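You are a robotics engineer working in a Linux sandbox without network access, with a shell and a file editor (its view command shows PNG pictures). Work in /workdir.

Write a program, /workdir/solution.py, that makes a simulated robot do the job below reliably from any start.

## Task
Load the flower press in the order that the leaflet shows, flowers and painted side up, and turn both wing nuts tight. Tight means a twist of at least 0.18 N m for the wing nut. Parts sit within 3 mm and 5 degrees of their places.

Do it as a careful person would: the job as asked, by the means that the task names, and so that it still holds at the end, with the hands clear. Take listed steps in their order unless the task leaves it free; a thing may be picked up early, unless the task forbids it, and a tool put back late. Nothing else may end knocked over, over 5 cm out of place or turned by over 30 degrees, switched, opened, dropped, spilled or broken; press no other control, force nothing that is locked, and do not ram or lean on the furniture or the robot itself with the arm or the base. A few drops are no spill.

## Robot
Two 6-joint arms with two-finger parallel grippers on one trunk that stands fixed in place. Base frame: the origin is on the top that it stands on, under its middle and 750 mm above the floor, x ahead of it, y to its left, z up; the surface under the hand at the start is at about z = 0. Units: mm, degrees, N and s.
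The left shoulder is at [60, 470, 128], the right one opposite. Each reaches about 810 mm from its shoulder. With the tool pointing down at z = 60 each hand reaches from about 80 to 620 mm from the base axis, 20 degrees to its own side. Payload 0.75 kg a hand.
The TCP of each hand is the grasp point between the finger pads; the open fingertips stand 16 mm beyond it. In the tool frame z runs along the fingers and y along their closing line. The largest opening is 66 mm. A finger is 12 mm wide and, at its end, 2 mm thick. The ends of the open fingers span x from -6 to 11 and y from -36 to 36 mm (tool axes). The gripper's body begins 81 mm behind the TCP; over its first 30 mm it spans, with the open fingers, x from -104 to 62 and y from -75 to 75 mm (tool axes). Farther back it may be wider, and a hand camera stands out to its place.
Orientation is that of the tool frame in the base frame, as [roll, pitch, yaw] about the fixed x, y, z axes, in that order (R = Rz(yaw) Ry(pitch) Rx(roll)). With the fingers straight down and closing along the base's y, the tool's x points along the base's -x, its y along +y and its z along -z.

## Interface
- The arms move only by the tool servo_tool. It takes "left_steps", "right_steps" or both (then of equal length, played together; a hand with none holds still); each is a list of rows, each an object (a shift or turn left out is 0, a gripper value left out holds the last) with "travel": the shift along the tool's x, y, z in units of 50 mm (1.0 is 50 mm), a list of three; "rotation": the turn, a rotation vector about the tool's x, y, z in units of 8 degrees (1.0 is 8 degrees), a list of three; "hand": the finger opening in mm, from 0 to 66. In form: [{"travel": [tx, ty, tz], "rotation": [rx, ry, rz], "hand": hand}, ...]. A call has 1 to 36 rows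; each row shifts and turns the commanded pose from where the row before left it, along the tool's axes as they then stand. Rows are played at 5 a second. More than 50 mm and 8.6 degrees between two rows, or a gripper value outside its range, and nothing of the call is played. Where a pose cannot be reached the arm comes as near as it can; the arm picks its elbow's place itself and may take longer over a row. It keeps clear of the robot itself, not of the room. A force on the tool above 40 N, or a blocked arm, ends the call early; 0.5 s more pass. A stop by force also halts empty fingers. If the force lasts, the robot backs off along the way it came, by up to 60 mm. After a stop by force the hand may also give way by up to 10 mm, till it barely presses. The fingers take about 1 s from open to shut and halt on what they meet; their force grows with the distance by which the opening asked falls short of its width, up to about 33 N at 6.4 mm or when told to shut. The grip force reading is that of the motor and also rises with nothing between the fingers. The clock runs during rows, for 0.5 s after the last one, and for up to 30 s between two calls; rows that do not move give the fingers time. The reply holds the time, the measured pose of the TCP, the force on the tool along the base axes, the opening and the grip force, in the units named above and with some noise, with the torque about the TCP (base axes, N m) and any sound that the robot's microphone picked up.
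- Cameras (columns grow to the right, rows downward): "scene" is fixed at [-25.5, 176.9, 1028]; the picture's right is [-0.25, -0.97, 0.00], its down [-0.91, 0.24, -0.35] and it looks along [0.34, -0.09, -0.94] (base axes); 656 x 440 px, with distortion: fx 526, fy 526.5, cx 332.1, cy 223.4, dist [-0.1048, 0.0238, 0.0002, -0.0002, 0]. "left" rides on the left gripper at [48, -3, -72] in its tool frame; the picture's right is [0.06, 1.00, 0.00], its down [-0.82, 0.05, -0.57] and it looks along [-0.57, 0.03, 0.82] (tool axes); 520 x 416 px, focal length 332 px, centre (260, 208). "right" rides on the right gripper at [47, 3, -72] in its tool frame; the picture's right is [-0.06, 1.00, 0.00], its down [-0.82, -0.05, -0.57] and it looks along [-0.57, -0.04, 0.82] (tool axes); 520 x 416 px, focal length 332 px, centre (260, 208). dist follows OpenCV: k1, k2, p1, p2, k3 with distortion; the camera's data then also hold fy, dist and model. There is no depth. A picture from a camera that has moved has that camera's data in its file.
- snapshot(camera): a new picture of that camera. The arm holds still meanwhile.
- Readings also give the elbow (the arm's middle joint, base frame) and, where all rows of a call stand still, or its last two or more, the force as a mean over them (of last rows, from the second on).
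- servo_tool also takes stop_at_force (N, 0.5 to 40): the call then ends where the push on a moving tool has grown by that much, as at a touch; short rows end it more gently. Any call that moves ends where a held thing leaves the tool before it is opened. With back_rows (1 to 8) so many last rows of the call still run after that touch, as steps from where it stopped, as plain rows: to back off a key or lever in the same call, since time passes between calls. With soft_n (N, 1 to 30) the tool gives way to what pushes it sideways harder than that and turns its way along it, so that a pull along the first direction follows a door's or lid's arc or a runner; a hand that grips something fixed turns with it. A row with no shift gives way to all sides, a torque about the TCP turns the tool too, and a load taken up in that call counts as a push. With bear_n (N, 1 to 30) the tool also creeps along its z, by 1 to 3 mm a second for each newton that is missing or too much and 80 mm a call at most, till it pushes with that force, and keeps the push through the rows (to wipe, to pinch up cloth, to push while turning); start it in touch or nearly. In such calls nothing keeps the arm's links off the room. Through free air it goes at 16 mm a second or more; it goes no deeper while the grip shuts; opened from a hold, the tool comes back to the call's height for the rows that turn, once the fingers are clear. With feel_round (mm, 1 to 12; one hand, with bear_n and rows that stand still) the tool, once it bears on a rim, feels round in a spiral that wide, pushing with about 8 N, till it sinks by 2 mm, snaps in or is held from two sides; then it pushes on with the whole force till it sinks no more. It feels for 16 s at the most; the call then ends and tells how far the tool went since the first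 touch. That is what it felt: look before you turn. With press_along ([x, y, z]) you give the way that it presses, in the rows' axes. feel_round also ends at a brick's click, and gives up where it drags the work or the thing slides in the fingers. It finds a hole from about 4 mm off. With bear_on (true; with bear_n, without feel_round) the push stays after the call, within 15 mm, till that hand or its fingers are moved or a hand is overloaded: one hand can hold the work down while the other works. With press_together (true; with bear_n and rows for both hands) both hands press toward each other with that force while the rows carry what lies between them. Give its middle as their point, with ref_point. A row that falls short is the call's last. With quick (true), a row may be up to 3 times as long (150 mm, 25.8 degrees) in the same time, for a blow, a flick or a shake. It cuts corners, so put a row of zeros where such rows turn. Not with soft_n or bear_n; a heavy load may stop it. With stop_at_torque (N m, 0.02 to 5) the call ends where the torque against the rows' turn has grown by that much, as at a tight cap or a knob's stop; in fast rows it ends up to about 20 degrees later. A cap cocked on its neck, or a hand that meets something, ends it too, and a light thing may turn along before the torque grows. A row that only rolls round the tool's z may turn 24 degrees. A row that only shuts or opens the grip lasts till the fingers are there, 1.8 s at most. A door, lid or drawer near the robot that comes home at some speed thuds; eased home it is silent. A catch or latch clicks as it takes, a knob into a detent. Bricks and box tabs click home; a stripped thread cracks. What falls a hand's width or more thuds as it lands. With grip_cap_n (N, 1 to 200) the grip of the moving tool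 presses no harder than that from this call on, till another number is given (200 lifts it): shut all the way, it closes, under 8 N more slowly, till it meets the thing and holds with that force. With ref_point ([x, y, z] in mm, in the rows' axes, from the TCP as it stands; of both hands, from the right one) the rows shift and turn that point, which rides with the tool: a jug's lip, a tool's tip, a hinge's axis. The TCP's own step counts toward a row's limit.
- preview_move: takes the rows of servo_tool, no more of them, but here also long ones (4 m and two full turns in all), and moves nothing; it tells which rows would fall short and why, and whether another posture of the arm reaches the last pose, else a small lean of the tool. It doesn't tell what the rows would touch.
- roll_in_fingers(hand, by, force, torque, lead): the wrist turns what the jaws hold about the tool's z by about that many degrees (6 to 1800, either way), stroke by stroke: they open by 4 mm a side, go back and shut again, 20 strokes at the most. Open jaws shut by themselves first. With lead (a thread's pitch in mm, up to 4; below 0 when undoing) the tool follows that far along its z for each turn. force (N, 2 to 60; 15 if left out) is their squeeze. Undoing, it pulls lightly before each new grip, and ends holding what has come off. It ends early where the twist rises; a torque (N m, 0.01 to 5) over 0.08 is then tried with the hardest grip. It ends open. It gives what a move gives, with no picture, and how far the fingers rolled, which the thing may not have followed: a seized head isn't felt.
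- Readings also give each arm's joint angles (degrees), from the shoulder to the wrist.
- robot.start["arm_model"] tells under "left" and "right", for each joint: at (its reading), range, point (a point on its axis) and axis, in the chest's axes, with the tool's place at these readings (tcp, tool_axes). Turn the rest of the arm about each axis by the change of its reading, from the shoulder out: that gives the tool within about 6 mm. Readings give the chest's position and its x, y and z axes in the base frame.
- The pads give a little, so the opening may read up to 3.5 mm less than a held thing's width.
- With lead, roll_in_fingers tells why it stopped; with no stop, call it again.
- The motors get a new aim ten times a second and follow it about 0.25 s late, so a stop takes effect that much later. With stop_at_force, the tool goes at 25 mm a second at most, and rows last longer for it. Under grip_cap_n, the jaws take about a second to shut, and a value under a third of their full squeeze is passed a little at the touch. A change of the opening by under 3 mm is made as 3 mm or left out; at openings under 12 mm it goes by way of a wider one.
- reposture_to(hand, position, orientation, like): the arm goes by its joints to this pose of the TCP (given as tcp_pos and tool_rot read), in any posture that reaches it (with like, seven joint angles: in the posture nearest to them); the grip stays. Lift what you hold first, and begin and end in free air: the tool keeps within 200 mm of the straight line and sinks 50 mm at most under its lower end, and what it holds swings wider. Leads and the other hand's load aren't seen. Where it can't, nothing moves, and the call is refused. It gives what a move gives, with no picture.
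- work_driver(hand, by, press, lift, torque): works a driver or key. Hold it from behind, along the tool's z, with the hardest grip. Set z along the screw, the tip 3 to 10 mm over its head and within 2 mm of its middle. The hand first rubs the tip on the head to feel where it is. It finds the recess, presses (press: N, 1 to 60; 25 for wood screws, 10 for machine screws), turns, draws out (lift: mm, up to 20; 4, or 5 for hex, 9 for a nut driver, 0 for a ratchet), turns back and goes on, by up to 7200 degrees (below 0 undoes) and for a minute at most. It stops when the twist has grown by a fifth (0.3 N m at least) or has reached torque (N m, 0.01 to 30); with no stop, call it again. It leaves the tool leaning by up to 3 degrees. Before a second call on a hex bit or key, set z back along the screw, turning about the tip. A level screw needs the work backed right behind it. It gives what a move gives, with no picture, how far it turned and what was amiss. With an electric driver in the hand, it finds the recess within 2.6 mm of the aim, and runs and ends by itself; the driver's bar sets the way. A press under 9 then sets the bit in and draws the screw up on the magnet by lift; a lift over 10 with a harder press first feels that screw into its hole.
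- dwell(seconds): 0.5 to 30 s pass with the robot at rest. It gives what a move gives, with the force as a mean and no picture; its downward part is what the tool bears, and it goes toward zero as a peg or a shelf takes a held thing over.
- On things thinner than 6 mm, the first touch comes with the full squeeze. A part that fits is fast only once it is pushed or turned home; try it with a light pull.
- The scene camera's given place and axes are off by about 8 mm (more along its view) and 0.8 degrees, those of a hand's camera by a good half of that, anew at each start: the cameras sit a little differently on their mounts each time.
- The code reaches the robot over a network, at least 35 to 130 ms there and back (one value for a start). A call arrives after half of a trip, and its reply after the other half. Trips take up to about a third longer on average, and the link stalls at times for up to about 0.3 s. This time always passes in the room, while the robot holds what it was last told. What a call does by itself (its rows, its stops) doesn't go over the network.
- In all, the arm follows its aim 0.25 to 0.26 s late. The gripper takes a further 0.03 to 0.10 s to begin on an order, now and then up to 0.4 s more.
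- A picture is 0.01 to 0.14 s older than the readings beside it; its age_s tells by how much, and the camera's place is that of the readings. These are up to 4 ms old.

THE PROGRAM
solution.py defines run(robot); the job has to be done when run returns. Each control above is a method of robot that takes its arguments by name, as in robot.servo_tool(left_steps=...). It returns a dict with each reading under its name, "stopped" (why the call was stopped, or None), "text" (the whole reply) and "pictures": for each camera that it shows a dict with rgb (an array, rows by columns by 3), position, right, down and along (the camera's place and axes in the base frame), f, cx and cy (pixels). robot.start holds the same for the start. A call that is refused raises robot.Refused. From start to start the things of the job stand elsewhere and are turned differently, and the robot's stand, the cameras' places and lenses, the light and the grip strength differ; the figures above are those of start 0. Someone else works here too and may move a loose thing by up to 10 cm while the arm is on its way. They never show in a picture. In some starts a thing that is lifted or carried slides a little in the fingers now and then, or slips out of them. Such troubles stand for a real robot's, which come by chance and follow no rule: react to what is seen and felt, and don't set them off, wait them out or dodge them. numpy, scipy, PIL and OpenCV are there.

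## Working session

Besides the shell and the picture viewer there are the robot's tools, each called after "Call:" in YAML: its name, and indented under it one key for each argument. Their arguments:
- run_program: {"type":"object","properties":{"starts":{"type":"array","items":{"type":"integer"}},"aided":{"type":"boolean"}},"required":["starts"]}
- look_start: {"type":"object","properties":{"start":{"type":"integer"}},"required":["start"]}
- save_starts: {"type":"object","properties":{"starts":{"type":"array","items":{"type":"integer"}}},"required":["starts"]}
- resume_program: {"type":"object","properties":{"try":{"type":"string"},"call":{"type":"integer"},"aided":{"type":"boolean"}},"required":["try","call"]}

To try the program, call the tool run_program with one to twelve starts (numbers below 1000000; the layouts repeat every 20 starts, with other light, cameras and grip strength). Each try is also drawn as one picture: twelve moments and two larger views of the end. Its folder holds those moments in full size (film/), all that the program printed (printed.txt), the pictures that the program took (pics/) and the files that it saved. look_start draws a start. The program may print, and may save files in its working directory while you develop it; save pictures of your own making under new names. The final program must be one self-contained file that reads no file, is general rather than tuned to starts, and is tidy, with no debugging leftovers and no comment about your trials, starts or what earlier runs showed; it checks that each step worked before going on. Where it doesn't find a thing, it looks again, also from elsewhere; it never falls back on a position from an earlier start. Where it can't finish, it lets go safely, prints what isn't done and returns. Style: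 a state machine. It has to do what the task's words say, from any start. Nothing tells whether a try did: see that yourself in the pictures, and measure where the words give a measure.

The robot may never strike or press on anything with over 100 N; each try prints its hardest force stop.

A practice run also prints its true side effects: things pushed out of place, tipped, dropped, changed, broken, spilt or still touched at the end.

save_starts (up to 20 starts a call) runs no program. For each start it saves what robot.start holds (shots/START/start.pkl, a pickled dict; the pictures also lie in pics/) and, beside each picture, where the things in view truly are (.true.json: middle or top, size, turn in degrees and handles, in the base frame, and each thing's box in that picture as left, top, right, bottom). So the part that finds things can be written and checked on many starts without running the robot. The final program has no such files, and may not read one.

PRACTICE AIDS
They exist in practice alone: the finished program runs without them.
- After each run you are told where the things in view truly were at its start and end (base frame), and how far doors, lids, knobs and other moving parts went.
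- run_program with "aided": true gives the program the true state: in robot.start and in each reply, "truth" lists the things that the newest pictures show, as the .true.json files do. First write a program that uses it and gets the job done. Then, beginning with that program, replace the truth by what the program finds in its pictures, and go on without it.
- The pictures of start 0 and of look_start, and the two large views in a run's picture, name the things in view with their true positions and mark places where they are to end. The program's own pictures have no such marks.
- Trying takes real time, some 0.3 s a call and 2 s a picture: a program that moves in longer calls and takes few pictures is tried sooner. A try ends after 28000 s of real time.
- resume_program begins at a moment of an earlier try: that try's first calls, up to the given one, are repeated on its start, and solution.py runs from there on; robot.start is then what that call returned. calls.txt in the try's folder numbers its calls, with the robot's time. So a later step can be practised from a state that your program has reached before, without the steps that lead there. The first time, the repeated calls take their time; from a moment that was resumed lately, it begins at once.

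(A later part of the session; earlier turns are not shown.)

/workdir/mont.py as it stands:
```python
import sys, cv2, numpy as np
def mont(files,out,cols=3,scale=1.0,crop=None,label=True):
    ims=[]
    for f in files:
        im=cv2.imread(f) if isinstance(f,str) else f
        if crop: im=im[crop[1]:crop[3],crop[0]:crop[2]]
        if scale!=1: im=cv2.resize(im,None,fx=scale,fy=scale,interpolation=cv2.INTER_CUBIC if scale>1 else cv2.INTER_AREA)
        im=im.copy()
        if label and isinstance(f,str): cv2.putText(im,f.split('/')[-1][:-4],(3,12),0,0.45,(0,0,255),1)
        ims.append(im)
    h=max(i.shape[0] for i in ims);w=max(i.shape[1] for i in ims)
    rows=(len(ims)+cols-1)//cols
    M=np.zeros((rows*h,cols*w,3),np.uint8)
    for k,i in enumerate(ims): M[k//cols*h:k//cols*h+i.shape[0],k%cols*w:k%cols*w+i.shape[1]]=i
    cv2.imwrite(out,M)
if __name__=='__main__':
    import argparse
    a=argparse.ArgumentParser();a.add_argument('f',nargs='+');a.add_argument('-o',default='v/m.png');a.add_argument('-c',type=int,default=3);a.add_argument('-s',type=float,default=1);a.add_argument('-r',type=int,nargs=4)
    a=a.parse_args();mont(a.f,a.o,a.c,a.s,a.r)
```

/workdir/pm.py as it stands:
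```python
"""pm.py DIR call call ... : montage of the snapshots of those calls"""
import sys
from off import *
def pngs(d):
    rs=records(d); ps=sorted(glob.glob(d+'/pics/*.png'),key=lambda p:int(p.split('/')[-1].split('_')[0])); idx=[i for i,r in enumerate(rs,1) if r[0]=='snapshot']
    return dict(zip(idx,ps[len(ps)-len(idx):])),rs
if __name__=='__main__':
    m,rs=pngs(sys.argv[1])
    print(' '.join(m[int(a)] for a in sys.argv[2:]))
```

```bash
cd /workdir && cat src/e_job.py src/f_plates.py
```

```text
# ---------------------------------------------------------------- the work

def trailing(base, end, targets, steps=12):
    """The ways (x, y, heading) that the base takes when one bolt is dragged straight to each of the targets."""
    lever = end * HOLE_X
    bolt = apply(base, X * lever)[:2]
    step, yaw, path = (targets - bolt) / steps, np.full(len(targets), np.radians(heading(base))), []
    for count in range(1, steps + 1):
        yaw = yaw + (np.cos(yaw) * step[:, 1] - np.sin(yaw) * step[:, 0]) * lever / (BASE_GYRATION ** 2 + lever ** 2)
        path.append(np.c_[bolt + count * step - lever * np.c_[np.cos(yaw), np.sin(yaw)], np.degrees(yaw)])


class Bench:
    """Both hands, the press, and the skills that the states are made of."""

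    def __init__(self, robot):
        self.link = Link(robot)
        self.left = Hand(self.link, "left", ["card"])
        self.right = Hand(self.link, "right", ["lavender", "fern", "daisy", "board"])
        self.hands = [self.left, self.right]
        self.left.other, self.right.other = self.right, self.left
        self.base = self.home = self.lane = None
        self.stack, self.covered = 0.0, [0.0, 0.0]
        self.turned = {1: 0.0, -1: 0.0}

    def use(self, hand):
        """Clears the middle of the table for this hand."""
        hand.other.stand_by()
        return hand

    # The base

    def base_in(self, view, search=True):
        """Finds the base in a view and keeps its pose; returns the fit, or None.

        Without search, only a clearly better match elsewhere replaces the one near its last pose.
        """
        if view is None:
            return None
        fit = Fit(None) if self.base is None else view.locate(base_outline(self.stack, self.covered), self.base, 10, 6)
        if search or not fit.good(0.9, 0):
            found = view.base(self.stack, self.covered)
            if found.share > fit.share + 0.05 and found.count > fit.count and found.good(0.62 if search else 0.9):
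                fit = found
        if not fit.good():
            return None
        self.base = levelled(fit.pose, BASE_TOP, 0.0 if self.base is None else heading(self.base))
        return fit

    def find_base(self, hand):
        self.use(hand)
        spots = [(315, 0, 0), (315, -70, 30), (315, 70, -30), (230, 0, -50), (400, 0, 0)]
        for x, y, swing in ([] if self.base is None else [(*self.base[:2, 3], 0)]) + spots:
            if self.base_in(hand.view_from((x, y, 15), hand.outward((x, y)) + swing, 310)):
                return self.base
        raise Trouble("the base is not to be seen")

    def align_arms(self, seen):
        """Turns each arm's picture of the table about its first joint till both agree on the base."""
        def residuals(angles):
            a, b = (hand.swivelled(angle) @ pose for hand, angle, pose in zip(self.hands, angles, seen))
            return np.r_[(a - b)[:2, 3], wrap(heading(a) - heading(b), 180) / 0.3, angles / 2]

        for hand, angle, pose in zip(self.hands, gauss_newton(residuals, np.zeros(2), 2)[0], seen):
            hand.errors[0] += angle
            hand.things = {name: hand.swivelled(angle) @ place for name, place in hand.things.items()}
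            self.base = levelled(hand.swivelled(angle) @ pose, BASE_TOP, heading(self.base))

    def plan_drag(self):
        """The hand, the bolt and the base's way that bring it nearest to the work place, clear of the trays."""
        grid, plans = np.arange(-120, 121, 4.0), []
        for hand, end in itertools.product(self.hands, (1, -1)):
            bolt, shoulder = apply(self.base, X * end * HOLE_X)[:2], hand.chain.shoulder[:2]
            if np.linalg.norm(bolt - shoulder) < 565:
                targets = bolt + np.array([(x, y) for x in grid for y in grid])
                path = trailing(self.base, end, targets[np.linalg.norm(targets - shoulder, axis=1) < 560])
                x, y, yaw = path.transpose(2, 0, 1)
                half = BASE_LENGTH / 2 * abs(np.sin(np.radians(yaw))) + BASE_WIDTH / 2 * abs(np.cos(np.radians(yaw)))
                over = np.maximum(y + half - self.lane[0], self.lane[1] - y + half).clip(0) + (WORK_X - 40 - x).clip(0)
                skew = wrap(yaw[-1], 180)
                cost = ((x[-1] - WORK_X) ** 2 + y[-1] ** 2 + (1.7 * skew) ** 2 + (y[-1] + HOLE_X * np.radians(skew)) ** 2
                        + (20 * (over - over[0].min()).clip(0).max(0)) ** 2 + 0.01 * np.linalg.norm(bolt - shoulder))
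                plans.append((cost.min(), hand, end, path[:, cost.argmin()]))
        if not plans:
            raise Trouble("the base is out of reach")
        return min(plans, key=lambda plan: plan[0])[1:]

    def base_near(self, pose, distance, angle):
        return apart(self.base, pose) < distance and abs(wrap(heading(self.base) - heading(pose), 180)) < angle

    def bolt(self, end, height=0.0):
        """The pose of the far (1) or the near (-1) bolt at this height over the base's top."""
        return levelled(self.base, BASE_TOP + height, 0) @ shift(end * HOLE_X)

    def drag_base(self):
        """Drags the base by a bolt toward the work place."""
        hand, end, path = self.plan_drag()
        self.use(hand)
        bolt = apply(self.base, [end * HOLE_X, 0, self.stack + TIP_Z + 6])
        grasp = pointing_down(bolt, hand.outward(bolt)) @ shift(-TIP_X)
        hand.travel(grasp, step=25, hand=40.0)
        if hand.grip(0) > 2:
            self.home = self.base if self.home is None else self.home
            hand.move(*(flat(x, y, BASE_TOP, yaw) @ inv(self.base) @ grasp for x, y, yaw in path), step=12)
            self.base = flat(*path[-1, :2], BASE_TOP, path[-1, 2])
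        hand.grip(40)
        hand.travel(shift(z=TRAVEL_Z - hand.pose[2, 3]) @ hand.pose, hand=OPEN)
        self.find_base(hand)

    def slide_press(self, goal):
        """Takes the loaded press by its board, turns it and slides it to a pose."""
        hand = min(self.hands, key=lambda hand: max(apart(end, shift(*hand.chain.shoulder)) for end in (goal, self.base)))
        self.find_base(hand)
        self.home = self.base if self.home is None else self.home
        swing, middle = wrap(heading(goal) - heading(self.base)), self.base[:3, 3]
        yaw = heading(levelled(self.base, 0, hand.outward(middle) - swing / 2))
        grasp = pointing_down(middle + Z * (self.stack - THICKNESS["board"] + 1 + TIP_Z), yaw) @ shift(-TIP_X)
        hand.travel(shift(z=50) @ grasp, hand=OPEN)
        hand.touch_down(grasp, 20, (4, 2, 5))
        if abs(hand.grip(0) - PLATE_WIDTH + 1.5) > 3.5:
            raise Trouble("the press was missed")
        held = inv(self.base) @ shift(z=3) @ grasp
        hand.move(self.base @ turn(Z, swing) @ held, goal @ held, step=12, rest=2)
        self.base = levelled(hand.pose @ inv(held), BASE_TOP, heading(goal))
        hand.grip(OPEN)
        hand.back_out()
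        self.find_base(hand)

    def study_base(self):
        """Calibrates both arms on the base, and learns how to turn the watcher's sight of it into the worker's."""
        near, aside = {}, {}
        for hand in self.hands:
            self.use(hand)
            name, middle, yaw = ("base", len(hand.sightings)), self.base[:3, 3], wrap(heading(self.base), 180)
            views = [hand.view_from(middle, yaw - hand.sign * swing, 240, 15) for swing in (180, 90)]
            for back in (100, 60):
                hand.travel(pointing_down((middle[0] - back, middle[1], TRAVEL_Z), yaw), rest=3)
                views.append(hand.look())
            hand.stand_by()
            views.append(hand.look())
            hand.doubt = 3.0
            fits = [self.base_in(view, search=False) for view in views]
            if not all(fits[2:]):
                raise Trouble("the base is not where it was")
            for view, fit in zip(views, fits):
                if fit:
                    hand.note(view, name, BASE_TOP, fit)
            hand.calibrate()
            hand.doubt = 1.0
            near[hand], aside[hand] = views[2:4], views[4]
        self.align_arms([self.sight(near[hand]) for hand in self.hands])
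        for hand in self.hands:
            hand.hearsay = self.sight(near[hand]) @ inv(self.sight([aside[hand.other]]))

    def sight(self, views):
        """The base's pose as a mean over views that show it."""
        poses = [self.base for view in views if self.base_in(view, search=False)]
        if not poses:
            raise Trouble("the base is not where it was")
        return flat(*np.mean([pose[:3, 3] for pose in poses], 0), heading(poses[0]) + np.mean(
            [wrap(heading(pose) - heading(poses[0])) for pose in poses]))

    def watch(self, hand):
        """The base's pose for a working hand, as the other hand sees it; its x axis points away from the robot."""
        hand.other.stand_by()
        return levelled(hand.hearsay @ self.sight([hand.other.look()]), BASE_TOP, 0)

    # Onto the bolts

    def place(self, kind, end):
        """The pose that a part is to have on top of what the press holds so far."""
        return self.bolt(end, self.stack + self.covered[end < 0] + THICKNESS[kind])

    def in_fingers(self, hand, kind, held, spread):
        """The pose in the tool's frame of a part that was last seen held in this pose."""
        if not hand.holds:
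            raise Trouble(f"the {kind} has slipped out")
        fit = hand.look().held(kind, held, spread)
        self.hook("grasp", hand, round(fit.share, 2), fit.count, fit.pose[:3, 3], hand.opening)
        if not fit.good(0.5, 20):
            raise Trouble(f"the {kind} sits askew in the fingers")
        return fit.pose

    def thread(self, hand, kind, held, end=0):
        """Brings a held part down over the bolt at one end (1 or -1), or a plate over both (0)."""
        height = BOLT_TOP + THICKNESS[kind]
        holes = [0 * X] if end else [X * HOLE_X, -X * HOLE_X]
        spread = (0.7, 0.7, 4, 0.7, 3, 0.1) if end else (3, 0.7, 4, 0.5, 3, 0.7)
        shakes, bias = STIR if end else TREMBLE, 1.0 if kind == "washer" else 0.5
        hand.travel(self.bolt(end, height + 22 - BASE_TOP) @ inv(frame(UPSIDE_DOWN, held[:3, 3])), height=110, rest=2)
        for x, y in ((0, 0), (0, 0), (1.2, 0), (-1.2, 0), (0, 1), (0, -1), (2.2, 0), (-2.2, 0)):
            held = self.in_fingers(hand, kind, held, spread)
            about = rotvec(frame(UPSIDE_DOWN) @ held)
            level = frame(UPSIDE_DOWN @ rot(about * [0, 0.7 * (abs(about[1]) > 6), 1]), held[:3, 3])
            on_tips = self.watch(hand) @ shift(end * HOLE_X + bias + x, y, height - BASE_TOP) @ inv(level)
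            hand.hover(hand.over(on_tips, 11), (1.0, 1.0, 5), 0 if end else 1.2, rounds=6)
            self.hook("hover", hand, on_tips, held)
            hand.approach(on_tips[2, 3] + 4)
            self.hook("near", hand, (on_tips - hand.pose)[2, 3])
            for push in (5, 7, 9):
                left = (hand.pose - on_tips)[2, 3]
                stalled = kind == "washer" and push > 5 and left > -2.4
                if left > (-5 if end else -8) and hand.holds and not stalled:
                    hand.sink(max(0, left) + push, len(shakes), shakes)
                    self.hook("sunk", hand, (on_tips - hand.pose)[2, 3], hand.link.reply[hand.side + "_wrist_force"])
            if not hand.holds:
                raise Trouble(f"the {kind} has slipped out")
            spread = (2, 0.7, 4, 0.7, 12, 0.1) if end else (3, 0.7, 4, 3, 3, 0.7)
            fit = hand.look().held(kind, held, spread)
            sunk = height - apply(hand.pose @ fit.pose, holes)[:, 2]
            self.hook("end", hand, on_tips, sunk, fit)
            if fit.good(0.55, 20) and 3.5 < sunk.min() < (11 if kind == "nut" else 30):
                return on_tips
            hand.sink(min(0, (hand.pose - on_tips)[2, 3]) - 16)
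        raise Trouble(f"the {kind} does not go onto the bolts")

    def release(self, hand, on_tips, end):
        """Lowers a part along the bolts till it nears its place or the fingertips near the stack, lets go and rises."""
        top = BASE_TOP + self.stack
        way = min(BOLT_TOP - top - self.covered[end < 0] - 1, on_tips[2, 3] - TIP_Z - top + (-1 if end else 1))
        low = shift(z=-way) @ on_tips
        hand.move(low, step=8)
        hand.let_go(36 if end else OPEN)
        hand.move(shift(z=TRAVEL_Z - low[2, 3]) @ low, rest=2)

    def push_home(self, hand, kind, end):
        """Presses a part that hangs on the bolts down, with the fingertips astride the bolt or in the plate's middle."""
        top = self.place(kind, end)
        pose = pointing_down(top[:3, 3] + Z * (1 + TIP_Z), heading(top)) @ shift(-TIP_X)
        above = shift(z=BOLT_TOP + 14 + TIP_Z - pose[2, 3]) @ pose
        hand.travel(above, hand=13.0)
        hand.hover(above, (1.5, 1.2, 4))
        hand.move(pose, step=5)
        hand.sink(5)
        hand.back_out()

    def in_place(self, hand, kind, end):
        """Whether a plate or a ring is seen to lie in its place."""
        for distance, swing in ((0, 0), (220, 0), (240, -60)):
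            pose = self.place(kind, end)
            if not distance:
                view = hand.look()
            elif end:
                view = hand.view_from(pose[:3, 3], swing * hand.sign, distance - 90, 25)
            else:
                view = hand.view_from(pose[:3, 3], (swing - 30) * hand.sign, distance)
            self.base_in(view, search=False)
            if view and (view.shows_ring if end else view.shows_plate)(kind, self.place(kind, end)):
                return True
        return False

    # Plates

    def is_loose(self, kind, pose):
        """Whether a plate in this pose is neither part of the press nor a picture on the leaflet."""
        place = self.place(kind, 0)
        return self.link.clear(pose[:3, 3], 0) and (apart(pose, place) > 28 or (pose - place)[2, 3] > 10
                                                    or abs(wrap(heading(pose) - heading(place), 180)) > 9)

    def loose_plates(self, hand, kind):
        """Rough poses of loose plates of this kind: first those seen before, then what a new search finds."""
        for name in sorted((name for name in hand.things if name[0] == kind), key=lambda name: hand.things[name][0, 3]):
            yield hand.things.pop(name)
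        for view in hand.sweep([(340, 290)], 330):
            yield from (fit.pose for fit in view.plates(kind, leaning=True) if self.is_loose(kind, fit.pose))

    def plate_grasp(self, kind, plate):
        """Where a plate lies, the tool pose that takes it by its long edges, and whether that is on the tray's rails."""
        if tilt(plate) < 2 and abs(plate[2, 3] - THICKNESS[kind] - RAIL_TOP) < 3:
            plate = levelled(plate, RAIL_TOP + THICKNESS[kind], heading(plate))
            return plate, plate @ frame(UPSIDE_DOWN, (TIP_X, 0, TRAY_FLOOR + TIP_Z - plate[2, 3])), True
        return plate, above_floor(plate @ frame(UPSIDE_DOWN, (TIP_X, 0, TIP_Z - THICKNESS[kind] - 3)), 58, -1.0), False

    def pick_plate(self, hand, kind):
        """Takes a plate by its long edges; returns its pose in the tool's frame, or None if the hand finds none."""
        for rough in self.loose_plates(hand, kind):
            rough = rough @ turn(Z, 180 * (abs(wrap(heading(rough) - hand.outward(rough[:3, 3]) + hand.sign * 70)) > 90))
            view = hand.view_from(rough[:3, 3], heading(rough), 200)
            if view is None:
                continue
            fit = view.locate(plate_outline(kind), rough, 8, 6)
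            if not fit.good(0.85):
                fit = max(fit, view.leaning_plate(kind, rough), key=lambda fit: fit.count)
            self.hook("plate", hand, fit, rough, view, kind)
            plate, grasp, on_rails = self.plate_grasp(kind, fit.pose)
            if not (fit.good(0.7) and view.plate_kind(plate) == kind and self.is_loose(kind, plate)
                    and hand.reaches(shift(z=30) @ grasp)):
                continue
            if kind != "card" and view.clutter(fit.pose, 100, 24) < 0.5:
                raise Trouble(f"the {kind} lies face down")
            hand.travel(shift(z=30) @ grasp, height=0 if on_rails else TRAVEL_Z, step=25, rest=1)
            fit = hand.look().locate(plate_outline(kind), plate)
            self.hook("close", hand, fit, plate)
            if not fit.good(0.55) or apart(fit.pose, plate) > 6:
                continue
            if on_rails:
                hand.hover(shift(z=1) @ grasp, (3, 2, 2), 1.0, rounds=3)
            else:
                hand.touch_down(grasp, 12, (3, 2, 5))
            held = inv(hand.pose) @ plate
            hand.take(kind, PLATE_WIDTH, 20)
            hand.move(hand.raised(grasp, TRAVEL_Z))
            return frame(UPSIDE_DOWN, held[:3, 3] * [1, 0, 1])
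        return None

    # Spacers and washers

    def on_stack(self, point):
        """Whether a point lies over the plates of the press."""
        x, y, _ = abs(apply(inv(self.base), point))
        return x < PLATE_LENGTH / 2 and y < PLATE_WIDTH / 2

    def loose_rings(self, view, kind):
        """Rough places of the spacers or washers in a view that are not on a bolt, the clearest first."""
        fits = [fit for z, room in ((15, 40), (BASE_TOP + self.stack + THICKNESS[kind], 15)) for fit in view.rings(kind, z)
                if fit.good(0.55, 25) and self.on_stack(fit.pose[:3, 3]) == (z > 15)
                and min(apart(fit.pose, self.bolt(end)) for end in (1, -1)) > room]
        return [fit.pose[:3, 3] for fit in sorted(fits, key=lambda fit: -fit.share)]

    def find_ring(self, hand, kind):
        """The pose of a loose spacer or washer, measured from two sides, and a view of it from above."""
        for view in hand.sweep([(320, 410), (450, 400), (320, 280)], 270, 20):
            for spot in self.loose_rings(view, kind):
                views = [hand.view_from(spot, hand.outward(spot), 170, pitch) for pitch in (-5, 20)]
                near = [rough.pose[:3, 3] for lower in (0, 10) if all(views) for rough in views[1].rings(kind, spot[2] - lower)]
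                fits = [triangulate(views, ring_outline(kind), shift(*place), (5, 5, 5, 1, 1, 0.1), (9, 6, 4, 3, 3))
                        for place in near if np.linalg.norm((place - spot)[:2]) < 15]
                fit = max(fits, key=lambda fit: fit.count, default=Fit(None))
                self.hook("ring", hand, fit, views, kind)
                if fit.good(0.75, 70):
                    return shift(*fit.pose[:3, 3]), views[1]
        return None, None

    def pick_ring(self, hand, kind):
        """Takes a spacer or a washer; returns its pose in the tool's frame, or None if the hand finds none."""
        ring, view = self.find_ring(hand, kind)
        if ring is None:
            return None
        radius, outward = RING_RADIUS[kind], hand.outward(ring[:3, 3])
        swing = min(range(-90, 91, 15),
                    key=lambda swing: abs(swing) / 250 + view.crowding(ring @ flat(0, 0, -5, outward + swing), 2 * radius))
        floor = max(ring[2, 3] - (13 if kind == "spacer" else 8 if TRAY_RIM - 1 < ring[2, 3] < 25 else 2.5), -1.0)
        grasp = pointing_down((*ring[:2, 3], floor + TIP_Z), outward + swing) @ shift(-TIP_X)
        hand.travel(shift(z=30) @ grasp, height=grasp[2, 3] + 50, step=25, hand=2 * radius + 16)
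        hand.touch_down(grasp, 21, (1.5, 2, 5))
        held = inv(hand.pose) @ ring
        hand.take(kind, 2 * radius)
        self.hook("gripped", hand, swing, held, hand.opening)
        hand.move(shift(z=25) @ grasp, step=10)
        return frame(UPSIDE_DOWN, held[:3, 3] * [1, 0, 1])
```

```bash
cd /workdir && cat src/a_head.py; cat hk.py; cat t21.py
```

```text
"""Loads the flower press in the leaflet's order and tightens both wing nuts.

Lengths are in mm, angles in degrees. A pose is a 4 x 4 matrix. "Read" poses are those the motors
report; "true" poses include the joint and camera errors, which each arm measures with its own camera.
"""
import collections
import itertools

import cv2
import numpy as np
from scipy.optimize import linear_sum_assignment

# Parts
PLATE_LENGTH, PLATE_WIDTH, HOLE_X, HOLE_R = 170.0, 52.0, 68.0, 3.4
THICKNESS = {"card": 4.0, "lavender": 4.0, "fern": 4.0, "daisy": 4.0, "board": 10.0, "spacer": 13.0, "washer": 2.0,
             "nut": 16.5}
RING_RADIUS = {"spacer": 10.0, "washer": 10.8}
RING_BEVEL = {"spacer": 0.75, "washer": 0.3}
BASE_LENGTH, BASE_WIDTH, BASE_TOP, BASE_SIDE = 209.0, 83.3, 14.2, 10.5
BOLT_R, BOLT_TOP = 3.0, 80.0
# A wing nut's frame lies midway between its wing tips, with y along the wings.
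HUB_R, HUB_TOP, HUB_MIDDLE, WING_HALF, NUT_MIDDLE, NUT_SPAN, PITCH = 6.8, -7.2, -11.8, 1.6, -6.5, 36.8, 1.0
WING = np.array([(6, -14.9), (9.4, -13.9), (17.4, -4.2), (18.4, 0.3), (16.1, 4), (11.9, 4.1), (8.1, -0.4), (5.3, -6.7)])
# How a loose nut may rest: the lean of its axis, and its turn about that axis when a wing lies on a tray's rim.
NUT_RESTS = [(0, 0), (25, 0), (25, 90)] + list(itertools.product((75, 95, 114), (0, 28, -28)))
RAIL_TOP, TRAY_FLOOR, TRAY_RIM = 14.0, 5.0, 12.0

# Hand, in the tool frame. The finger's outline is given from its inner face at the tip.
FINGER = np.array([[13.8, 12.4, -10.0], [8.2, 1.8, 16.1], [8.2, 0.2, 16.1], [-1.5, 0.1, 15.9], [-15.8, 4.0, -25.0]])
TIP_X, TIP_Z, PAD_X, OPEN = 3.3, 16.0, 2.5, 66.0
TRAVEL_Z = 125.0
HAND_BOXES = [((-120, -26, -137), (-40, 26, -92)), ((-25, -78, -97), (25, 78, -71)), ((20, -15, -92), (62, 15, -69)),
              ((-30, -58, -72), (30, 58, -30)), ((-45, -45, -265), (45, 45, -97))]
HAND_POINTS = np.array([point for low, high in HAND_BOXES for point in itertools.product(*np.linspace(low, high, 5).T)])

# The leaflet is a standing tent card. Its frame lies in the middle of its front foot, with x toward its back.
LEAFLET_WIDTH, LEAFLET_HEIGHT, LEAFLET_LEAN = 420.0, 265.0, 28.0

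# Both hands reach both bolts from straight above only while the base lies along x at this place.
WORK_X, BASE_GYRATION = 270.0, 105.0

# A nut is run down in full strokes for this many degrees, then in steps till the wrist reads this twist (N m).
# The reading includes the wrist's friction, so it is set well above the 0.18 N m asked for.
FREE_RUN, FULL_RUN, TIGHT = 1700.0, 2400.0, 0.42
# The fingers turn a nut as a fork astride its hub: their opening, the angle at which they meet the wings,
# and how far short of that they close.
FORK, FORK_PLAY, FORK_SLACK = 20.0, 45.0, 20.0

# How far its command leads a joint that slides against its friction, and the pattern that shakes the joints loose.
FRICTION = np.array([0.2, 0.6, 0.5, 0.2, 0.35, 0.35])
QUIVER = np.array([0.4, 0.7, -0.8, 0.35, 0.5, 0.4])
SHOULDER = np.eye(6)[1]
# Row by row, how the joints help a sinking part to find the bolts: all but the shoulder, or the wrist alone in circles.
TREMBLE = np.outer(1.3 * np.array([0, -1, 1, -1, 1, -1, 1, -1]), QUIVER * (1 - SHOULDER))
STIR = np.tile([(0, 0, 0, 0.6 * a, 0.75 * b, 0) for a, b in ((1, 1), (-1, 1), (-1, -1), (1, -1))], (3, 1))

X, Y, Z = np.eye(3)
UPSIDE_DOWN = np.diag([-1.0, 1.0, -1.0])


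class Trouble(Exception):
    """A step did not work out."""


# ---------------------------------------------------------------- geometry

def rot(vector):
    return cv2.Rodrigues(np.radians(np.asarray(vector, float)))[0]


def rotvec(matrix):
    return np.degrees(cv2.Rodrigues(np.ascontiguousarray(matrix[:3, :3]))[0].ravel())


def frame(rotation=None, position=(0, 0, 0)):
    pose = np.eye(4)
    if rotation is not None:
        pose[:3, :3] = rotation
    pose[:3, 3] = position
    return pose


def shift(x=0.0, y=0.0, z=0.0):
    return frame(None, (x, y, z))


def turn(axis, angle):
    return frame(rot(np.asarray(axis, float) * angle))


def flat(x, y, z, yaw):
    return frame(rot(Z * yaw), (x, y, z))


def twist(six):
    return frame(rot(six[3:]), six[:3])


def untwist(pose):
    return np.r_[pose[:3, 3], rotvec(pose)]


def inv(pose):
    return frame(pose[:3, :3].T, -pose[:3, :3].T @ pose[:3, 3])


def apply(pose, points):
    return np.asarray(points, float) @ pose[:3, :3].T + pose[:3, 3]


def unit(vector):
    return vector / (np.linalg.norm(vector, axis=-1, keepdims=True) + 1e-12)


def heading(pose):
    return np.degrees(np.arctan2(pose[1, 0], pose[0, 0]))


def tilt(pose):
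    return np.degrees(np.arccos(np.clip(pose[2, 2], -1, 1)))


def wrap(angle, period=360.0):
    return (angle + period / 2) % period - period / 2


def levelled(pose, z, near):
    """A pose laid level at height z, and turned by half a turn if that brings its heading closer to near."""
    return flat(*pose[:2, 3], z, near + wrap(heading(pose) - near, 180))


def apart(a, b):
    """Level distance between two poses."""
    return np.linalg.norm(a[:2, 3] - b[:2, 3])


def pointing_down(position, yaw, pitch=0.0):
    """A tool pose whose camera faces along the heading yaw; pitch turns its gaze toward the vertical."""
    return frame(rot(Z * yaw) @ rot(Y * pitch) @ UPSIDE_DOWN, position)


def astride(point, across, down, depth):
    """The tool pose that closes along across, points as near to down as it can, and has a point at this depth."""
    down = unit(down - across * (across @ down))
    return frame(np.c_[np.cross(across, down), across, down], point) @ shift(-PAD_X, 0, -depth)


def above_floor(pose, opening, floor):
    """A tool pose drawn back along the fingers, if need be, till their tips clear this height."""
    tips = apply(pose, [(x, y, TIP_Z) for x in FINGER[2:4, 0] for y in (opening / 2, -opening / 2)])
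    return pose @ shift(z=max(0.0, floor - tips[:, 2].min()) / pose[2, 2])


def gap(a, b):
    """The distance between the bodies of two hands in these poses."""
    points = np.vstack([apply(inv(a) @ b, HAND_POINTS), apply(inv(b) @ a, HAND_POINTS)])
    return min(np.linalg.norm(points - np.clip(points, low, high), axis=1).min() for low, high in HAND_BOXES)


def gauss_newton(residuals, x, rounds, step=0.01):
    """Minimises the sum of squares of what residuals(x) gives; returns x and the normal matrix."""
    for _ in range(rounds):
        r = residuals(x)
        jac = np.stack([(residuals(x + e * step) - r) / step for e in np.eye(len(x))], 1)
        normal = jac.T @ jac + 1e-9 * np.eye(len(x))
        x = x - np.linalg.solve(normal, jac.T @ r)
    return x, normal


class Chain:
    """The kinematics of one arm."""

    MOVING = [0, 1, 3, 4, 5, 6]

    def __init__(self, start, side):
        model = start["arm_model"][side]
        chest = frame(np.array(start["chest axes"]).T, start["chest position"])
        self.home = np.array(model["at"])[self.MOVING]
        self.limits = np.array(model["range"])[self.MOVING]
        self.points = apply(chest, np.array(model["point"])[self.MOVING])
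        self.axes = unit(np.array(model["axis"])[self.MOVING] @ chest[:3, :3].T)
        self.tool = read_pose(start, side)
        self.shoulder = self.points[1]

    def forward(self, q):
        """The tool's pose, and each joint's axis and a point on it."""
        pose, axes, points = np.eye(4), [], []
        for axis, point, angle in zip(self.axes, self.points, q - self.home):
            axes.append(pose[:3, :3] @ axis)
            points.append(pose[:3, :3] @ point + pose[:3, 3])
            rotation = rot(axis * angle)
            pose = pose @ frame(rotation, point - rotation @ point)
        return pose @ self.tool, np.array(axes), np.array(points)

    def pose(self, q):
        return self.forward(q)[0]

    def jacobian(self, q):
        pose, axes, points = self.forward(q)
        return pose, np.vstack([np.radians(np.cross(axes, pose[:3, 3] - points)).T, axes.T])

    def inverse(self, pose, q=None):
        """Joint angles for a pose, elbow up and wrist unflipped unless q says otherwise; None if there are none."""
        seeded = q is not None
        if not seeded:
            q = self.home * [1, 1, 1, 0, 1, 1]
            way, was = pose[:2, 3] - self.shoulder[:2], self.tool[:2, 3] - self.shoulder[:2]
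            q[0] += self.axes[0, 2] * wrap(np.degrees(np.arctan2(way[1], way[0]) - np.arctan2(was[1], was[0])))
            rest = self.pose(q)[:3, :3].T @ pose[:3, :3]
            spin = np.degrees(np.arctan2(rest[1, 0] - rest[0, 1], rest[0, 0] + rest[1, 1]))
            q[5] += spin * np.sign(self.axes[5] @ self.tool[:3, 2])
        for _ in range(40):
            now, jac = self.jacobian(q)
            error = np.r_[pose[:3, 3] - now[:3, 3], rotvec(pose[:3, :3] @ now[:3, :3].T)]
            if np.abs(error).max() < 2e-3:
                return q if seeded else np.r_[q[:5], wrap(q[5])]
            change = np.linalg.solve(jac.T @ jac + 1e-6 * np.eye(6), jac.T @ error)
            q = q + change * min(1.0, 20 / np.abs(change).max())
        return None

    def margin(self, q):
        """Degrees left to the nearest joint limit, stretched elbow or straight wrist."""
        if q is None:
            return -1e3
        return min((q - self.limits[:, 0]).min(), (self.limits[:, 1] - q).min(), q[2] - 12, q[4] - 12)


def read_pose(reply, side):
    roll, pitch, yaw = reply[side + "_tool_rot"]
    return frame(rot(Z * yaw) @ rot(Y * pitch) @ rot(X * roll), reply[side + "_tcp_pos"])


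def camera_pose(picture):
    u, _, vt = np.linalg.svd(np.array([picture["right"], picture["down"], picture["along"]], float).T)
    return frame(u @ vt, picture["position"])

from exp1 import *
import traceback
def guarded(f):
    def run(robot):
        try: f(robot)
        except Exception: pr(traceback.format_exc())
    return run
def ntrue(w): return true(w,'nut')
def nxy(p): return np.r_[p[:3,3],np.degrees(np.arctan2(p[1,1],p[0,1])),tilt(p),np.degrees(np.arcsin(p[2,1]))]
class Stop(BaseException): pass
def hooks(w,J,until=None):
    n=[0]; t0=time.time()
    def shot(v,pose,name):
        n[0]+=1; u=np.clip(v.project(pose[:3,3]).astype(int)*2,130,[910,700])
        cv2.imwrite(f'n{n[0]:02d}_{name}.png',draw(v,[(nut_outline,pose)],2)[u[1]-130:u[1]+130,u[0]-130:u[0]+130])
    def hook(what,h,*a):
        while P.LOG: pr('  ringcheck',*P.LOG.pop(0))
        if what=='state':
            pr('STATE',a[0],(J.parts or [None])[0],'t',round(w.t),'call',w.n,'real',round(time.time()-t0),None if J.base is None else xyh(J.base)[[0,1,3]],true(w,'base')[:1])
            if a[0] not in('survey',):
                with open(f'ck_{w.n}.pkl','wb') as f: Pk(f).dump((w.n,J))
            if until and until(a[0],J): raise Stop
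        elif what=='trouble': pr('TROUBLE',round(w.t),'call',w.n,*a,J.link.reply.get('stopped'))
        elif what=='hover':
            on,held=a; pr('  hover',round(w.t),untwist(inv(h.over(on,11))@h.pose)[[0,1,2,5]],'held',rd(held))
        elif what=='end':
            on,ends,fit=a; pr('  end',ends,round(fit.share,2),fit.count,rd(fit.pose))
        elif what=='laid':
            v,kind,f,p=a; pr('  laid',kind,(f.pose-p)[:3,3],round(f.share,2),f.count,v.plate_kind(f.pose))
        elif what=='plate':
            f,p,v,kind=a
            if f.pose is not None: pr('  plate',xyh(f.pose),(f.pose-p)[:3,3],round(f.share,2),f.count,v.plate_kind(f.pose))
        elif what=='close':
            f,p=a; pr('  close',(f.pose-p)[:3,3],round(f.share,2),f.count)
        elif what=='ring':
            f,vs,kind=a; pr('  ring',None if f.pose is None else xyh(f.pose),round(f.share,2),f.count,[t[0] for t in true(w,kind)])
        elif what=='gripped': pr('  gripped',a[0],a[1][:3,3],a[2])
        elif what=='nut':
            f,vs=a[:2]
            if f.pose is None: pr('  nut none'); return
            pr('  nut',round(w.t),nxy(f.pose),round(f.share,2),f.count,*a[2:],ntrue(w)); shot(vs[0],inv(vs[0].camera)@f.pose,'nut')
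        elif what=='before':
            v,f,nut=a; pr('  before',round(w.t),(f.pose-nut)[:3,3],round(f.share,2),f.count); shot(v,inv(v.camera)@f.pose,'before')
        elif what=='pass':
            v,f,nut=a
            if f.pose is None: pr('  pass none'); shot(v,inv(v.camera)@nut,'pass')
            else: pr('  pass',round(w.t),untwist(inv(nut)@f.pose),'in tool',rd(inv(h.pose)@f.pose),round(f.share,2),f.count,h.other.opening); shot(v,inv(v.camera)@f.pose,'pass')
        elif what=='held':
            v,f=a; pr('  held',round(w.t),rd(f.pose),round(f.share,2),f.count,ntrue(w)); shot(v,inv(h.mount)@f.pose,'held')
        elif what=='meet':
            v,f,nut=a
            if f.pose is None: pr('  meet none'); return
            pr('  meet',round(w.t),'q6',round(h.q[5]),(inv(h.pose)@f.pose)[:3,3],'dyaw',round(wrap(heading(f.pose)-heading(nut),180),1),round(f.share,2),f.count,f.pose[:3,3],true(w,'base'),ntrue(w))
        elif what=='pressing':
            pr('  pressing',round(w.t),(h.pose-a[0])[:3,3],J.link.reply[h.side+'_wrist_force'])
        else: pr(' ',what,round(w.t),*a)
    Bench.hook=staticmethod(hook)
def go(robot,until=None,ck=None,state="survey",over=False):
    w=Wrap(robot); J=load(w,ck) if ck else Job(w)
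    if ck:
        J.link.robot=w
        if 'left_tcp_pos' in robot.start: J.link.reply=robot.start
    hooks(w,J,until)
    if over: override(w)
    try: J.run(getattr(J,state)); pr('END',round(w.t),J.undone())
    except Stop: pr('stopped early')
    except Exception: pr(traceback.format_exc())
def override(w):
    """in_place is logged but the truth decides"""
    real=Bench.in_place
    def f(self,hand,kind,end):
        said=real(self,hand,kind,end)
        while P.LOG: pr('  check',*P.LOG.pop(0))
        pose=self.bolt(end,self.stack+self.covered[end<0]*abs(end)+THICKNESS[kind]/2)
        d=min([np.linalg.norm(np.array(t[0])-pose[:3,3]) for t in true(w,kind)]+[99])
        pr('  IN_PLACE',kind,end,said,round(d,1),[t for t in true(w,kind) if np.linalg.norm(np.array(t[0])-pose[:3,3])<60])
        return said or d<7
    Bench.in_place=f
def nuts_only(robot,ck=None):
    """skips plates and rings; stops before tightening"""
    w=Wrap(robot); J=load(w,ck) if ck else Job(w)
    if ck:
        J.link.robot=w
        if 'left_tcp_pos' in robot.start: J.link.reply=robot.start
        for h in J.hands: h.glints=[]
        J.__dict__.pop('glints',None)
        J.carrier,J.held,J.nut_tries=J.right,None,0
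    real=Job.next_step
    def nxt(self):
        if len(self.parts)>2: self.parts=self.parts[-2:]; self.covered=[15.,15.]
        return real(self)
    Job.next_step=nxt
    hooks(w,J,lambda s,J:s=='tighten')
    try: J.run(J.next_step() if ck else J.survey); pr('END',round(w.t),J.undone())
    except Stop: pr('stopped early')
    except Exception: pr(traceback.format_exc())
import sys
from off import *
d,a,b=sys.argv[1],int(sys.argv[2]),int(sys.argv[3]); side=sys.argv[4] if len(sys.argv)>4 else 'right'
n0=int(sys.argv[5]) if len(sys.argv)>5 else 0
for i,(n,k,r) in enumerate(records(d),1+n0):
    if a<=i<=b and not isinstance(r,str) and n!='snapshot':
        rows=k.get('left_steps') or k.get('right_steps') or []
        print(i,n[:5],'L' if 'left_steps' in k else 'R',len(rows),[x['hand'] for x in rows if 'hand' in x],r['time_s'],r[side+'_tcp_pos'],r[side+'_tool_rot'],'F',r[side+'_wrist_force'],'w',r[side+'_gripper_width'],r[side+'_finger_force'],(r['stopped'] or '')[:60])
```

```bash
cd /workdir && python3 t21.py runs/054_start124 575 600 right; python3 t21.py runs/054_start124 583 600 left; tail -40 runs/054_start124/out.txt | cut -c1-260; ls runs/054_start124/film
```

```text
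575 servo R 1 [] 1110.2 [204.3, 2.8, 92.6] [-179.1, 1.1, 132.6] F [0.0, 0.8, 0.1] w 20.3 0.9 
576 servo R 1 [] 1111.0 [203.7, 3.4, 92.7] [-179.7, 1.2, 109.6] F [-0.5, 3.2, 0.7] w 20.3 0.4 
577 servo R 1 [] 1111.7 [203.8, 4.4, 92.9] [179.8, 1.0, 86.8] F [1.0, 8.9, 1.5] w 19.9 0.2 
578 servo R 10 [48.0] 1115.7 [207.2, 2.3, 92.7] [179.9, -1.3, -74.7] F [-1.0, -0.4, -1.2] w 48.3 0.1 
580 servo R 2 [20.0] 1117.2 [206.7, 2.2, 92.7] [179.7, -1.3, -70.0] F [1.2, 3.4, 1.3] w 20.3 0.0 
581 servo R 1 [] 1118.2 [207.6, 1.9, 92.7] [-179.7, -1.3, -92.6] F [0.2, 0.3, -0.6] w 20.3 0.2 
582 servo R 1 [] 1119.1 [209.5, 2.2, 92.8] [-179.2, -0.9, -115.7] F [-0.4, -2.3, -0.1] w 20.3 1.1 
583 servo R 1 [] 1120.4 [208.7, 1.5, 93.3] [-178.9, -0.8, -138.7] F [-1.1, -4.6, -2.1] w 19.9 0.1 
584 servo R 1 [] 1121.7 [208.0, 1.4, 93.2] [-178.6, -0.3, -161.9] F [0.9, 2.9, 1.4] w 19.6 0.0 
585 servo R 1 [] 1122.5 [205.8, 1.8, 93.3] [-178.5, 0.2, 176.0] F [-1.1, -3.0, -0.2] w 20.6 2.8 
586 servo R 1 [] 1123.2 [205.5, 1.9, 93.3] [-178.7, 0.7, 153.1] F [-0.1, 0.7, 1.4] w 21.0 4.0 
587 servo R 1 [] 1124.6 [203.2, 2.9, 94.5] [-179.2, 1.3, 131.6] F [-2.9, -7.8, -3.3] w 19.6 0.6 stopped in row 1 (right hand): the held thing left the tool;
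588 servo R 3 [48.0] 1127.0 [198.4, 4.9, 95.4] [-179.5, 1.4, 132.8] F [0.7, 2.1, 0.5] w 47.6 0.0 
589 servo R 3 [63.6] 1128.6 [196.2, 5.1, 95.4] [-179.3, 1.4, 132.8] F [-3.5, -3.2, -2.2] w 63.3 0.0 
590 servo R 2 [] 1129.6 [201.5, 1.3, 113.0] [-178.0, 2.1, 131.4] F [0.1, -5.2, -6.2] w 63.7 0.7 
591 servo R 21 [66.0] 1134.4 [268.7, -209.8, 191.6] [178.7, -1.8, -91.9] F [4.7, 6.9, -3.4] w 63.3 0.0 
592 servo L 3 [0.0] 1135.5 [268.6, -210.0, 191.6] [178.7, -1.8, -91.9] F [5.7, 6.7, -3.6] w 63.3 0.0 
593 servo L 6 [] 1137.3 [268.4, -210.2, 191.7] [178.7, -1.9, -91.9] F [4.9, 5.1, -4.1] w 63.3 0.1 
594 servo L 8 [66.0] 1139.5 [268.3, -210.5, 191.5] [178.6, -1.9, -91.9] F [3.5, 5.6, -3.6] w 63.3 0.0 
595 servo L 6 [66.0] 1141.3 [268.2, -210.7, 191.6] [178.6, -1.9, -91.9] F [3.6, 5.0, -3.7] w 63.3 0.1 
596 servo R 8 [66.0] 1143.5 [253.3, -58.0, 238.7] [-179.2, -5.5, -116.0] F [-5.3, -9.7, -5.9] w 63.3 0.1 
598 servo R 4 [66.0] 1145.4 [292.5, -52.1, 238.3] [-179.5, -5.8, -120.0] F [-6.6, -11.2, -6.1] w 63.3 0.0 
600 servo R 6 [66.0] 1147.7 [312.9, -106.8, 231.7] [179.5, -11.7, -94.1] F [4.7, 8.1, 2.1] w 63.3 0.0 
583 servo R 1 [] 1120.4 [369.6, 10.5, 36.4] [-177.4, 36.2, 83.5] F [0.1, 0.6, 11.8] w 0.0 24.2 
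584 servo R 1 [] 1121.7 [369.6, 10.4, 36.4] [-177.4, 36.2, 83.5] F [-0.3, -1.1, 12.2] w 0.0 24.2 
585 servo R 1 [] 1122.5 [369.6, 10.4, 36.4] [-177.4, 36.2, 83.5] F [0.0, -0.2, 12.2] w 0.0 24.2 
586 servo R 1 [] 1123.2 [369.6, 10.4, 36.4] [-177.4, 36.2, 83.5] F [-0.6, 0.0, 11.6] w 0.0 24.5 
587 servo R 1 [] 1124.6 [369.7, 10.6, 36.7] [-177.3, 36.2, 83.6] F [-3.7, 4.2, -0.7] w 0.0 23.7 stopped in row 1 (right hand): the held thing left the tool;
588 servo R 3 [48.0] 1127.0 [370.0, 10.6, 36.9] [-177.3, 36.2, 83.6] F [-1.4, -0.2, 0.7] w 0.0 24.0 
589 servo R 3 [63.6] 1128.6 [370.6, 10.9, 36.9] [-177.4, 36.2, 83.6] F [0.1, -0.1, -0.7] w 0.0 24.1 
590 servo R 2 [] 1129.6 [371.4, 11.3, 37.6] [-177.3, 36.3, 83.8] F [-0.6, 0.7, 0.3] w 0.0 23.5 
591 servo R 21 [66.0] 1134.4 [371.4, 11.5, 37.3] [-177.4, 36.2, 83.7] F [-1.1, 0.7, 0.4] w 0.0 24.2 
592 servo L 3 [0.0] 1135.5 [371.3, 11.5, 37.3] [-177.4, 36.2, 83.7] F [-0.2, 0.7, 0.0] w 0.0 24.4 
593 servo L 6 [] 1137.3 [383.8, 73.6, 120.4] [-177.0, 36.6, 83.8] F [7.0, -6.9, -2.7] w 0.0 24.4 
594 servo L 8 [66.0] 1139.5 [266.6, 202.6, 199.2] [-179.1, 0.9, 91.0] F [3.4, -4.0, -0.7] w 66.1 0.0 
595 servo L 6 [66.0] 1141.3 [268.8, 331.1, 199.5] [-179.4, 1.7, 90.6] F [4.5, -3.2, 1.5] w 66.1 0.0 
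596 servo R 8 [66.0] 1143.5 [268.5, 331.3, 199.3] [-179.3, 1.7, 90.6] F [4.9, -3.2, 0.7] w 66.1 0.1 
598 servo R 4 [66.0] 1145.4 [268.3, 331.4, 199.2] [-179.3, 1.7, 90.6] F [4.6, -3.2, -0.3] w 66.1 0.0 
600 servo R 6 [66.0] 1147.7 [268.1, 331.6, 199.4] [-179.3, 1.7, 90.7] F [3.4, -3.0, 1.1] w 66.1 0.0 
  pressing 1006 [-0.24  0.46  1.42] [-6.5, 8.0, 14.1]
  nut 1008 [204.22   7.71  89.73  77.76   0.1   -0.08] 0.87 54.0 [([335.0, -20.0, 85.0], -99.0, 0), ([202.0, 6.0, 85.0], -101.0, 0)]
  meet 1020 q6 -3 [ 0.69  1.02 -1.26] dyaw 0.2 0.87 53.0 [204.17   7.08  90.65] [([268.0, -7.0, 41.0], -11.0, 0)] [([335.0, -20.0, 85.0], -99.0, 0), ([202.0, 6.0, 85.0], -101.0, 0)]
  stroke 1023 0.0 128.64430141599675 [0.0] None 19.9
  meet 1027 q6 -50 [-1.64  0.52 -0.03] dyaw -2.7 0.97 61.0 [204.56   9.5   90.35] [([268.0, -6.0, 41.0], -12.0, 0)] [([335.0, -20.0, 85.0], -100.0, 0), ([202.0, 8.0, 85.0], 146.0, 0)]
  stroke 1030 108.64430141599675 197.54794977823735 [0.0] None 19.9
  meet 1034 q6 -50 [-0.82 -1.25  1.02] dyaw -1.6 0.92 59.0 [204.66   9.7   89.79] [([268.0, -6.0, 41.0], -12.0, 0)] [([335.0, -20.0, 85.0], -100.0, 0), ([202.0, 8.0, 84.0], -32.0, 0)]
  stroke 1038 286.19225119423413 199.0084869167752 [0.0] None 19.9
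  meet 1041 q6 -50 [-0.99 -0.11  2.23] dyaw -0.9 0.94 60.0 [204.63   9.91  89.2 ] [([268.0, -6.0, 41.0], -12.0, 0)] [([335.0, -20.0, 85.0], -100.0, 0), ([202.0, 8.0, 84.0], 149.0, 0)]
  stroke 1044 465.20073811100934 200.21185058504886 [0.0] None 19.9
  meet 1048 q6 -49 [-2.1  -1.07  2.84] dyaw -0.7 0.89 57.0 [204.72  10.27  88.67] [([268.0, -5.0, 41.0], -12.0, 0)] [([335.0, -20.0, 85.0], -100.0, 0), ([202.0, 9.0, 83.0], -31.0, 0)]
  stroke 1051 645.4125886960583 200.20133001312598 [0.0] None 20.3
  meet 1054 q6 -50 [-0.42 -1.05  3.56] dyaw 0.2 0.89 57.0 [204.81   9.87  88.27] [([269.0, -6.0, 41.0], -12.0, 0)] [([335.0, -20.0, 85.0], -100.0, 0), ([202.0, 8.0, 83.0], 150.0, 0)]
  stroke 1058 825.6139187091842 201.51620208639162 [0.0] None 19.9
  meet 1061 q6 -50 [-1.98 -0.67  4.68] dyaw -1.9 0.95 61.0 [205.04  10.34  87.94] [([269.0, -6.0, 41.0], -12.0, 0)] [([335.0, -20.0, 85.0], -100.0, 0), ([202.0, 9.0, 82.0], -33.0, 0)]
  stroke 1065 1007.1301207955757 198.94942941074845 [0.0] None 19.9
  meet 1068 q6 -50 [-0.99 -0.78  5.16] dyaw 0.3 0.89 57.0 [204.99  10.32  87.29] [([269.0, -6.0, 41.0], -12.0, 0)] [([335.0, -20.0, 85.0], -100.0, 0), ([202.0, 9.0, 82.0], 149.0, 0)]
  stroke 1071 1186.0795502063243 201.16217306617295 [0.0] None 20.3
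  meet 1074 q6 -50 [-1.7  -1.57  5.82] dyaw 0.4 0.89 58.0 [204.83  10.63  86.81] [([269.0, -6.0, 41.0], -12.0, 0)] [([335.0, -20.0, 85.0], -100.0, 0), ([202.0, 9.0, 81.0], -30.0, 0)]
  stroke 1077 1367.2417232724972 201.31197735662406 [0.0] None 19.6
  meet 1080 q6 -50 [-1.02 -1.49  6.57] dyaw -0.8 0.91 59.0 [204.94  10.23  86.27] [([269.0, -6.0, 41.0], -12.0, 0)] [([335.0, -20.0, 85.0], -100.0, 0), ([202.0, 8.0, 81.0], 149.0, 0)]
  stroke 1089 1548.5537006291213 207.0 [0.0, 0.06, -0.01, 0.02, -0.01, 0.02, 0.02, 0.02, 0.04, 0.0] None 19.9
  meet 1092 q6 -43 [-2.02 -0.3   6.61] dyaw -0.3 0.89 57.0 [204.96   9.98  85.82] [([269.0, -6.0, 41.0], -12.0, 0)] [([335.0, -20.0, 85.0], -100.0, 0), ([202.0, 9.0, 80.0], -38.0, 0)]
  stroke 1100 1735.5537006291213 207.0 [0.0, -0.01, -0.02, 0.09, 0.03, 0.01, 0.03, 0.02, 0.06, 0.03] None 19.9
  meet 1103 q6 -37 [-1.09 -0.73  8.09] dyaw 1.5 0.88 57.0 [204.89  10.04  85.05] [([269.0, -6.0, 41.0], -12.0, 0)] [([335.0, -20.0, 85.0], -100.0, 0), ([202.0, 8.0, 80.0], 138.0, 0)]
  stroke 1112 1922.5537006291213 207.0 [0.0, 0.06, 0.01, 0.03, 0.08, 0.0, 0.03, 0.06, 0.03, 0.03] None 19.9
  meet 1116 q6 -32 [-1.82 -0.12  8.74] dyaw 2.9 0.91 59.0 [205.12  10.45  84.51] [([269.0, -6.0, 41.0], -12.0, 0)] [([335.0, -20.0, 85.0], -100.0, 0), ([202.0, 9.0, 79.0], -45.0, 0)]
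  stroke 1125 2109.5537006291215 161.0 [0.0, 0.0, 0.09, 0.04, 0.0, 0.06, 0.06, 0.1] stopped in row 1 (right hand): the held thing left the tool; the commanded pose is now the measured one 19.6
TROUBLE 1127 call 588 tighten the wrist was stopped while turning a nut None
STATE check_base None t 1140 call 594 real 3174 [270.89  -4.92 -10.29] [([219.0, -190.0, 102.0], 129.0, 43)]
TROUBLE 1156 call 607 check_base the base is not to be seen None
STATE check_base None t 1162 call 611 real 3224 [270.89  -4.92 -10.29] [([242.0, -212.0, 53.0], 133.0, 0)]
TROUBLE 1179 call 624 check_base the base is not to be seen None
STATE check_base None t 1186 call 628 real 3253 [270.89  -4.92 -10.29] [([242.0, -212.0, 53.0], 133.0, 0)]
TROUBLE 1202 call 641 check_base the base is not to be seen None
STATE check_base None t 1209 call 645 real 3281 [270.89  -4.92 -10.29] [([242.0, -212.0, 53.0], 133.0, 0)]
TROUBLE 1225 call 658 check_base the base is not to be seen None
STATE check_base None t 1232 call 662 real 3310 [270.89  -4.92 -10.29] [([242.0, -212.0, 53.0], 133.0, 0)]
TROUBLE 1248 call 675 check_base the base is not to be seen None
END 1257 ['tighten a nut', 'tighten a nut', 'tighten a nut', 'put the press back']
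00_0s.png
01_42s.png
02_88s.png
03_151s.png
04_218s.png
05_307s.png
06_426s.png
07_585s.png
08_764s.png
09_946s.png
10_1107s.png
11_1257s.png
```

```bash
cd /workdir && python3 pm.py runs/054_start124 579 597 599 && python3 mont.py $(python3 pm.py runs/054_start124 579 597 599) runs/054_start124/film/11_1257s.png -o v/m.png -c 2 -s 1.0
```

```text
runs/054_start124/pics/635_right.png runs/054_start124/pics/653_right.png runs/054_start124/pics/655_right.png
```

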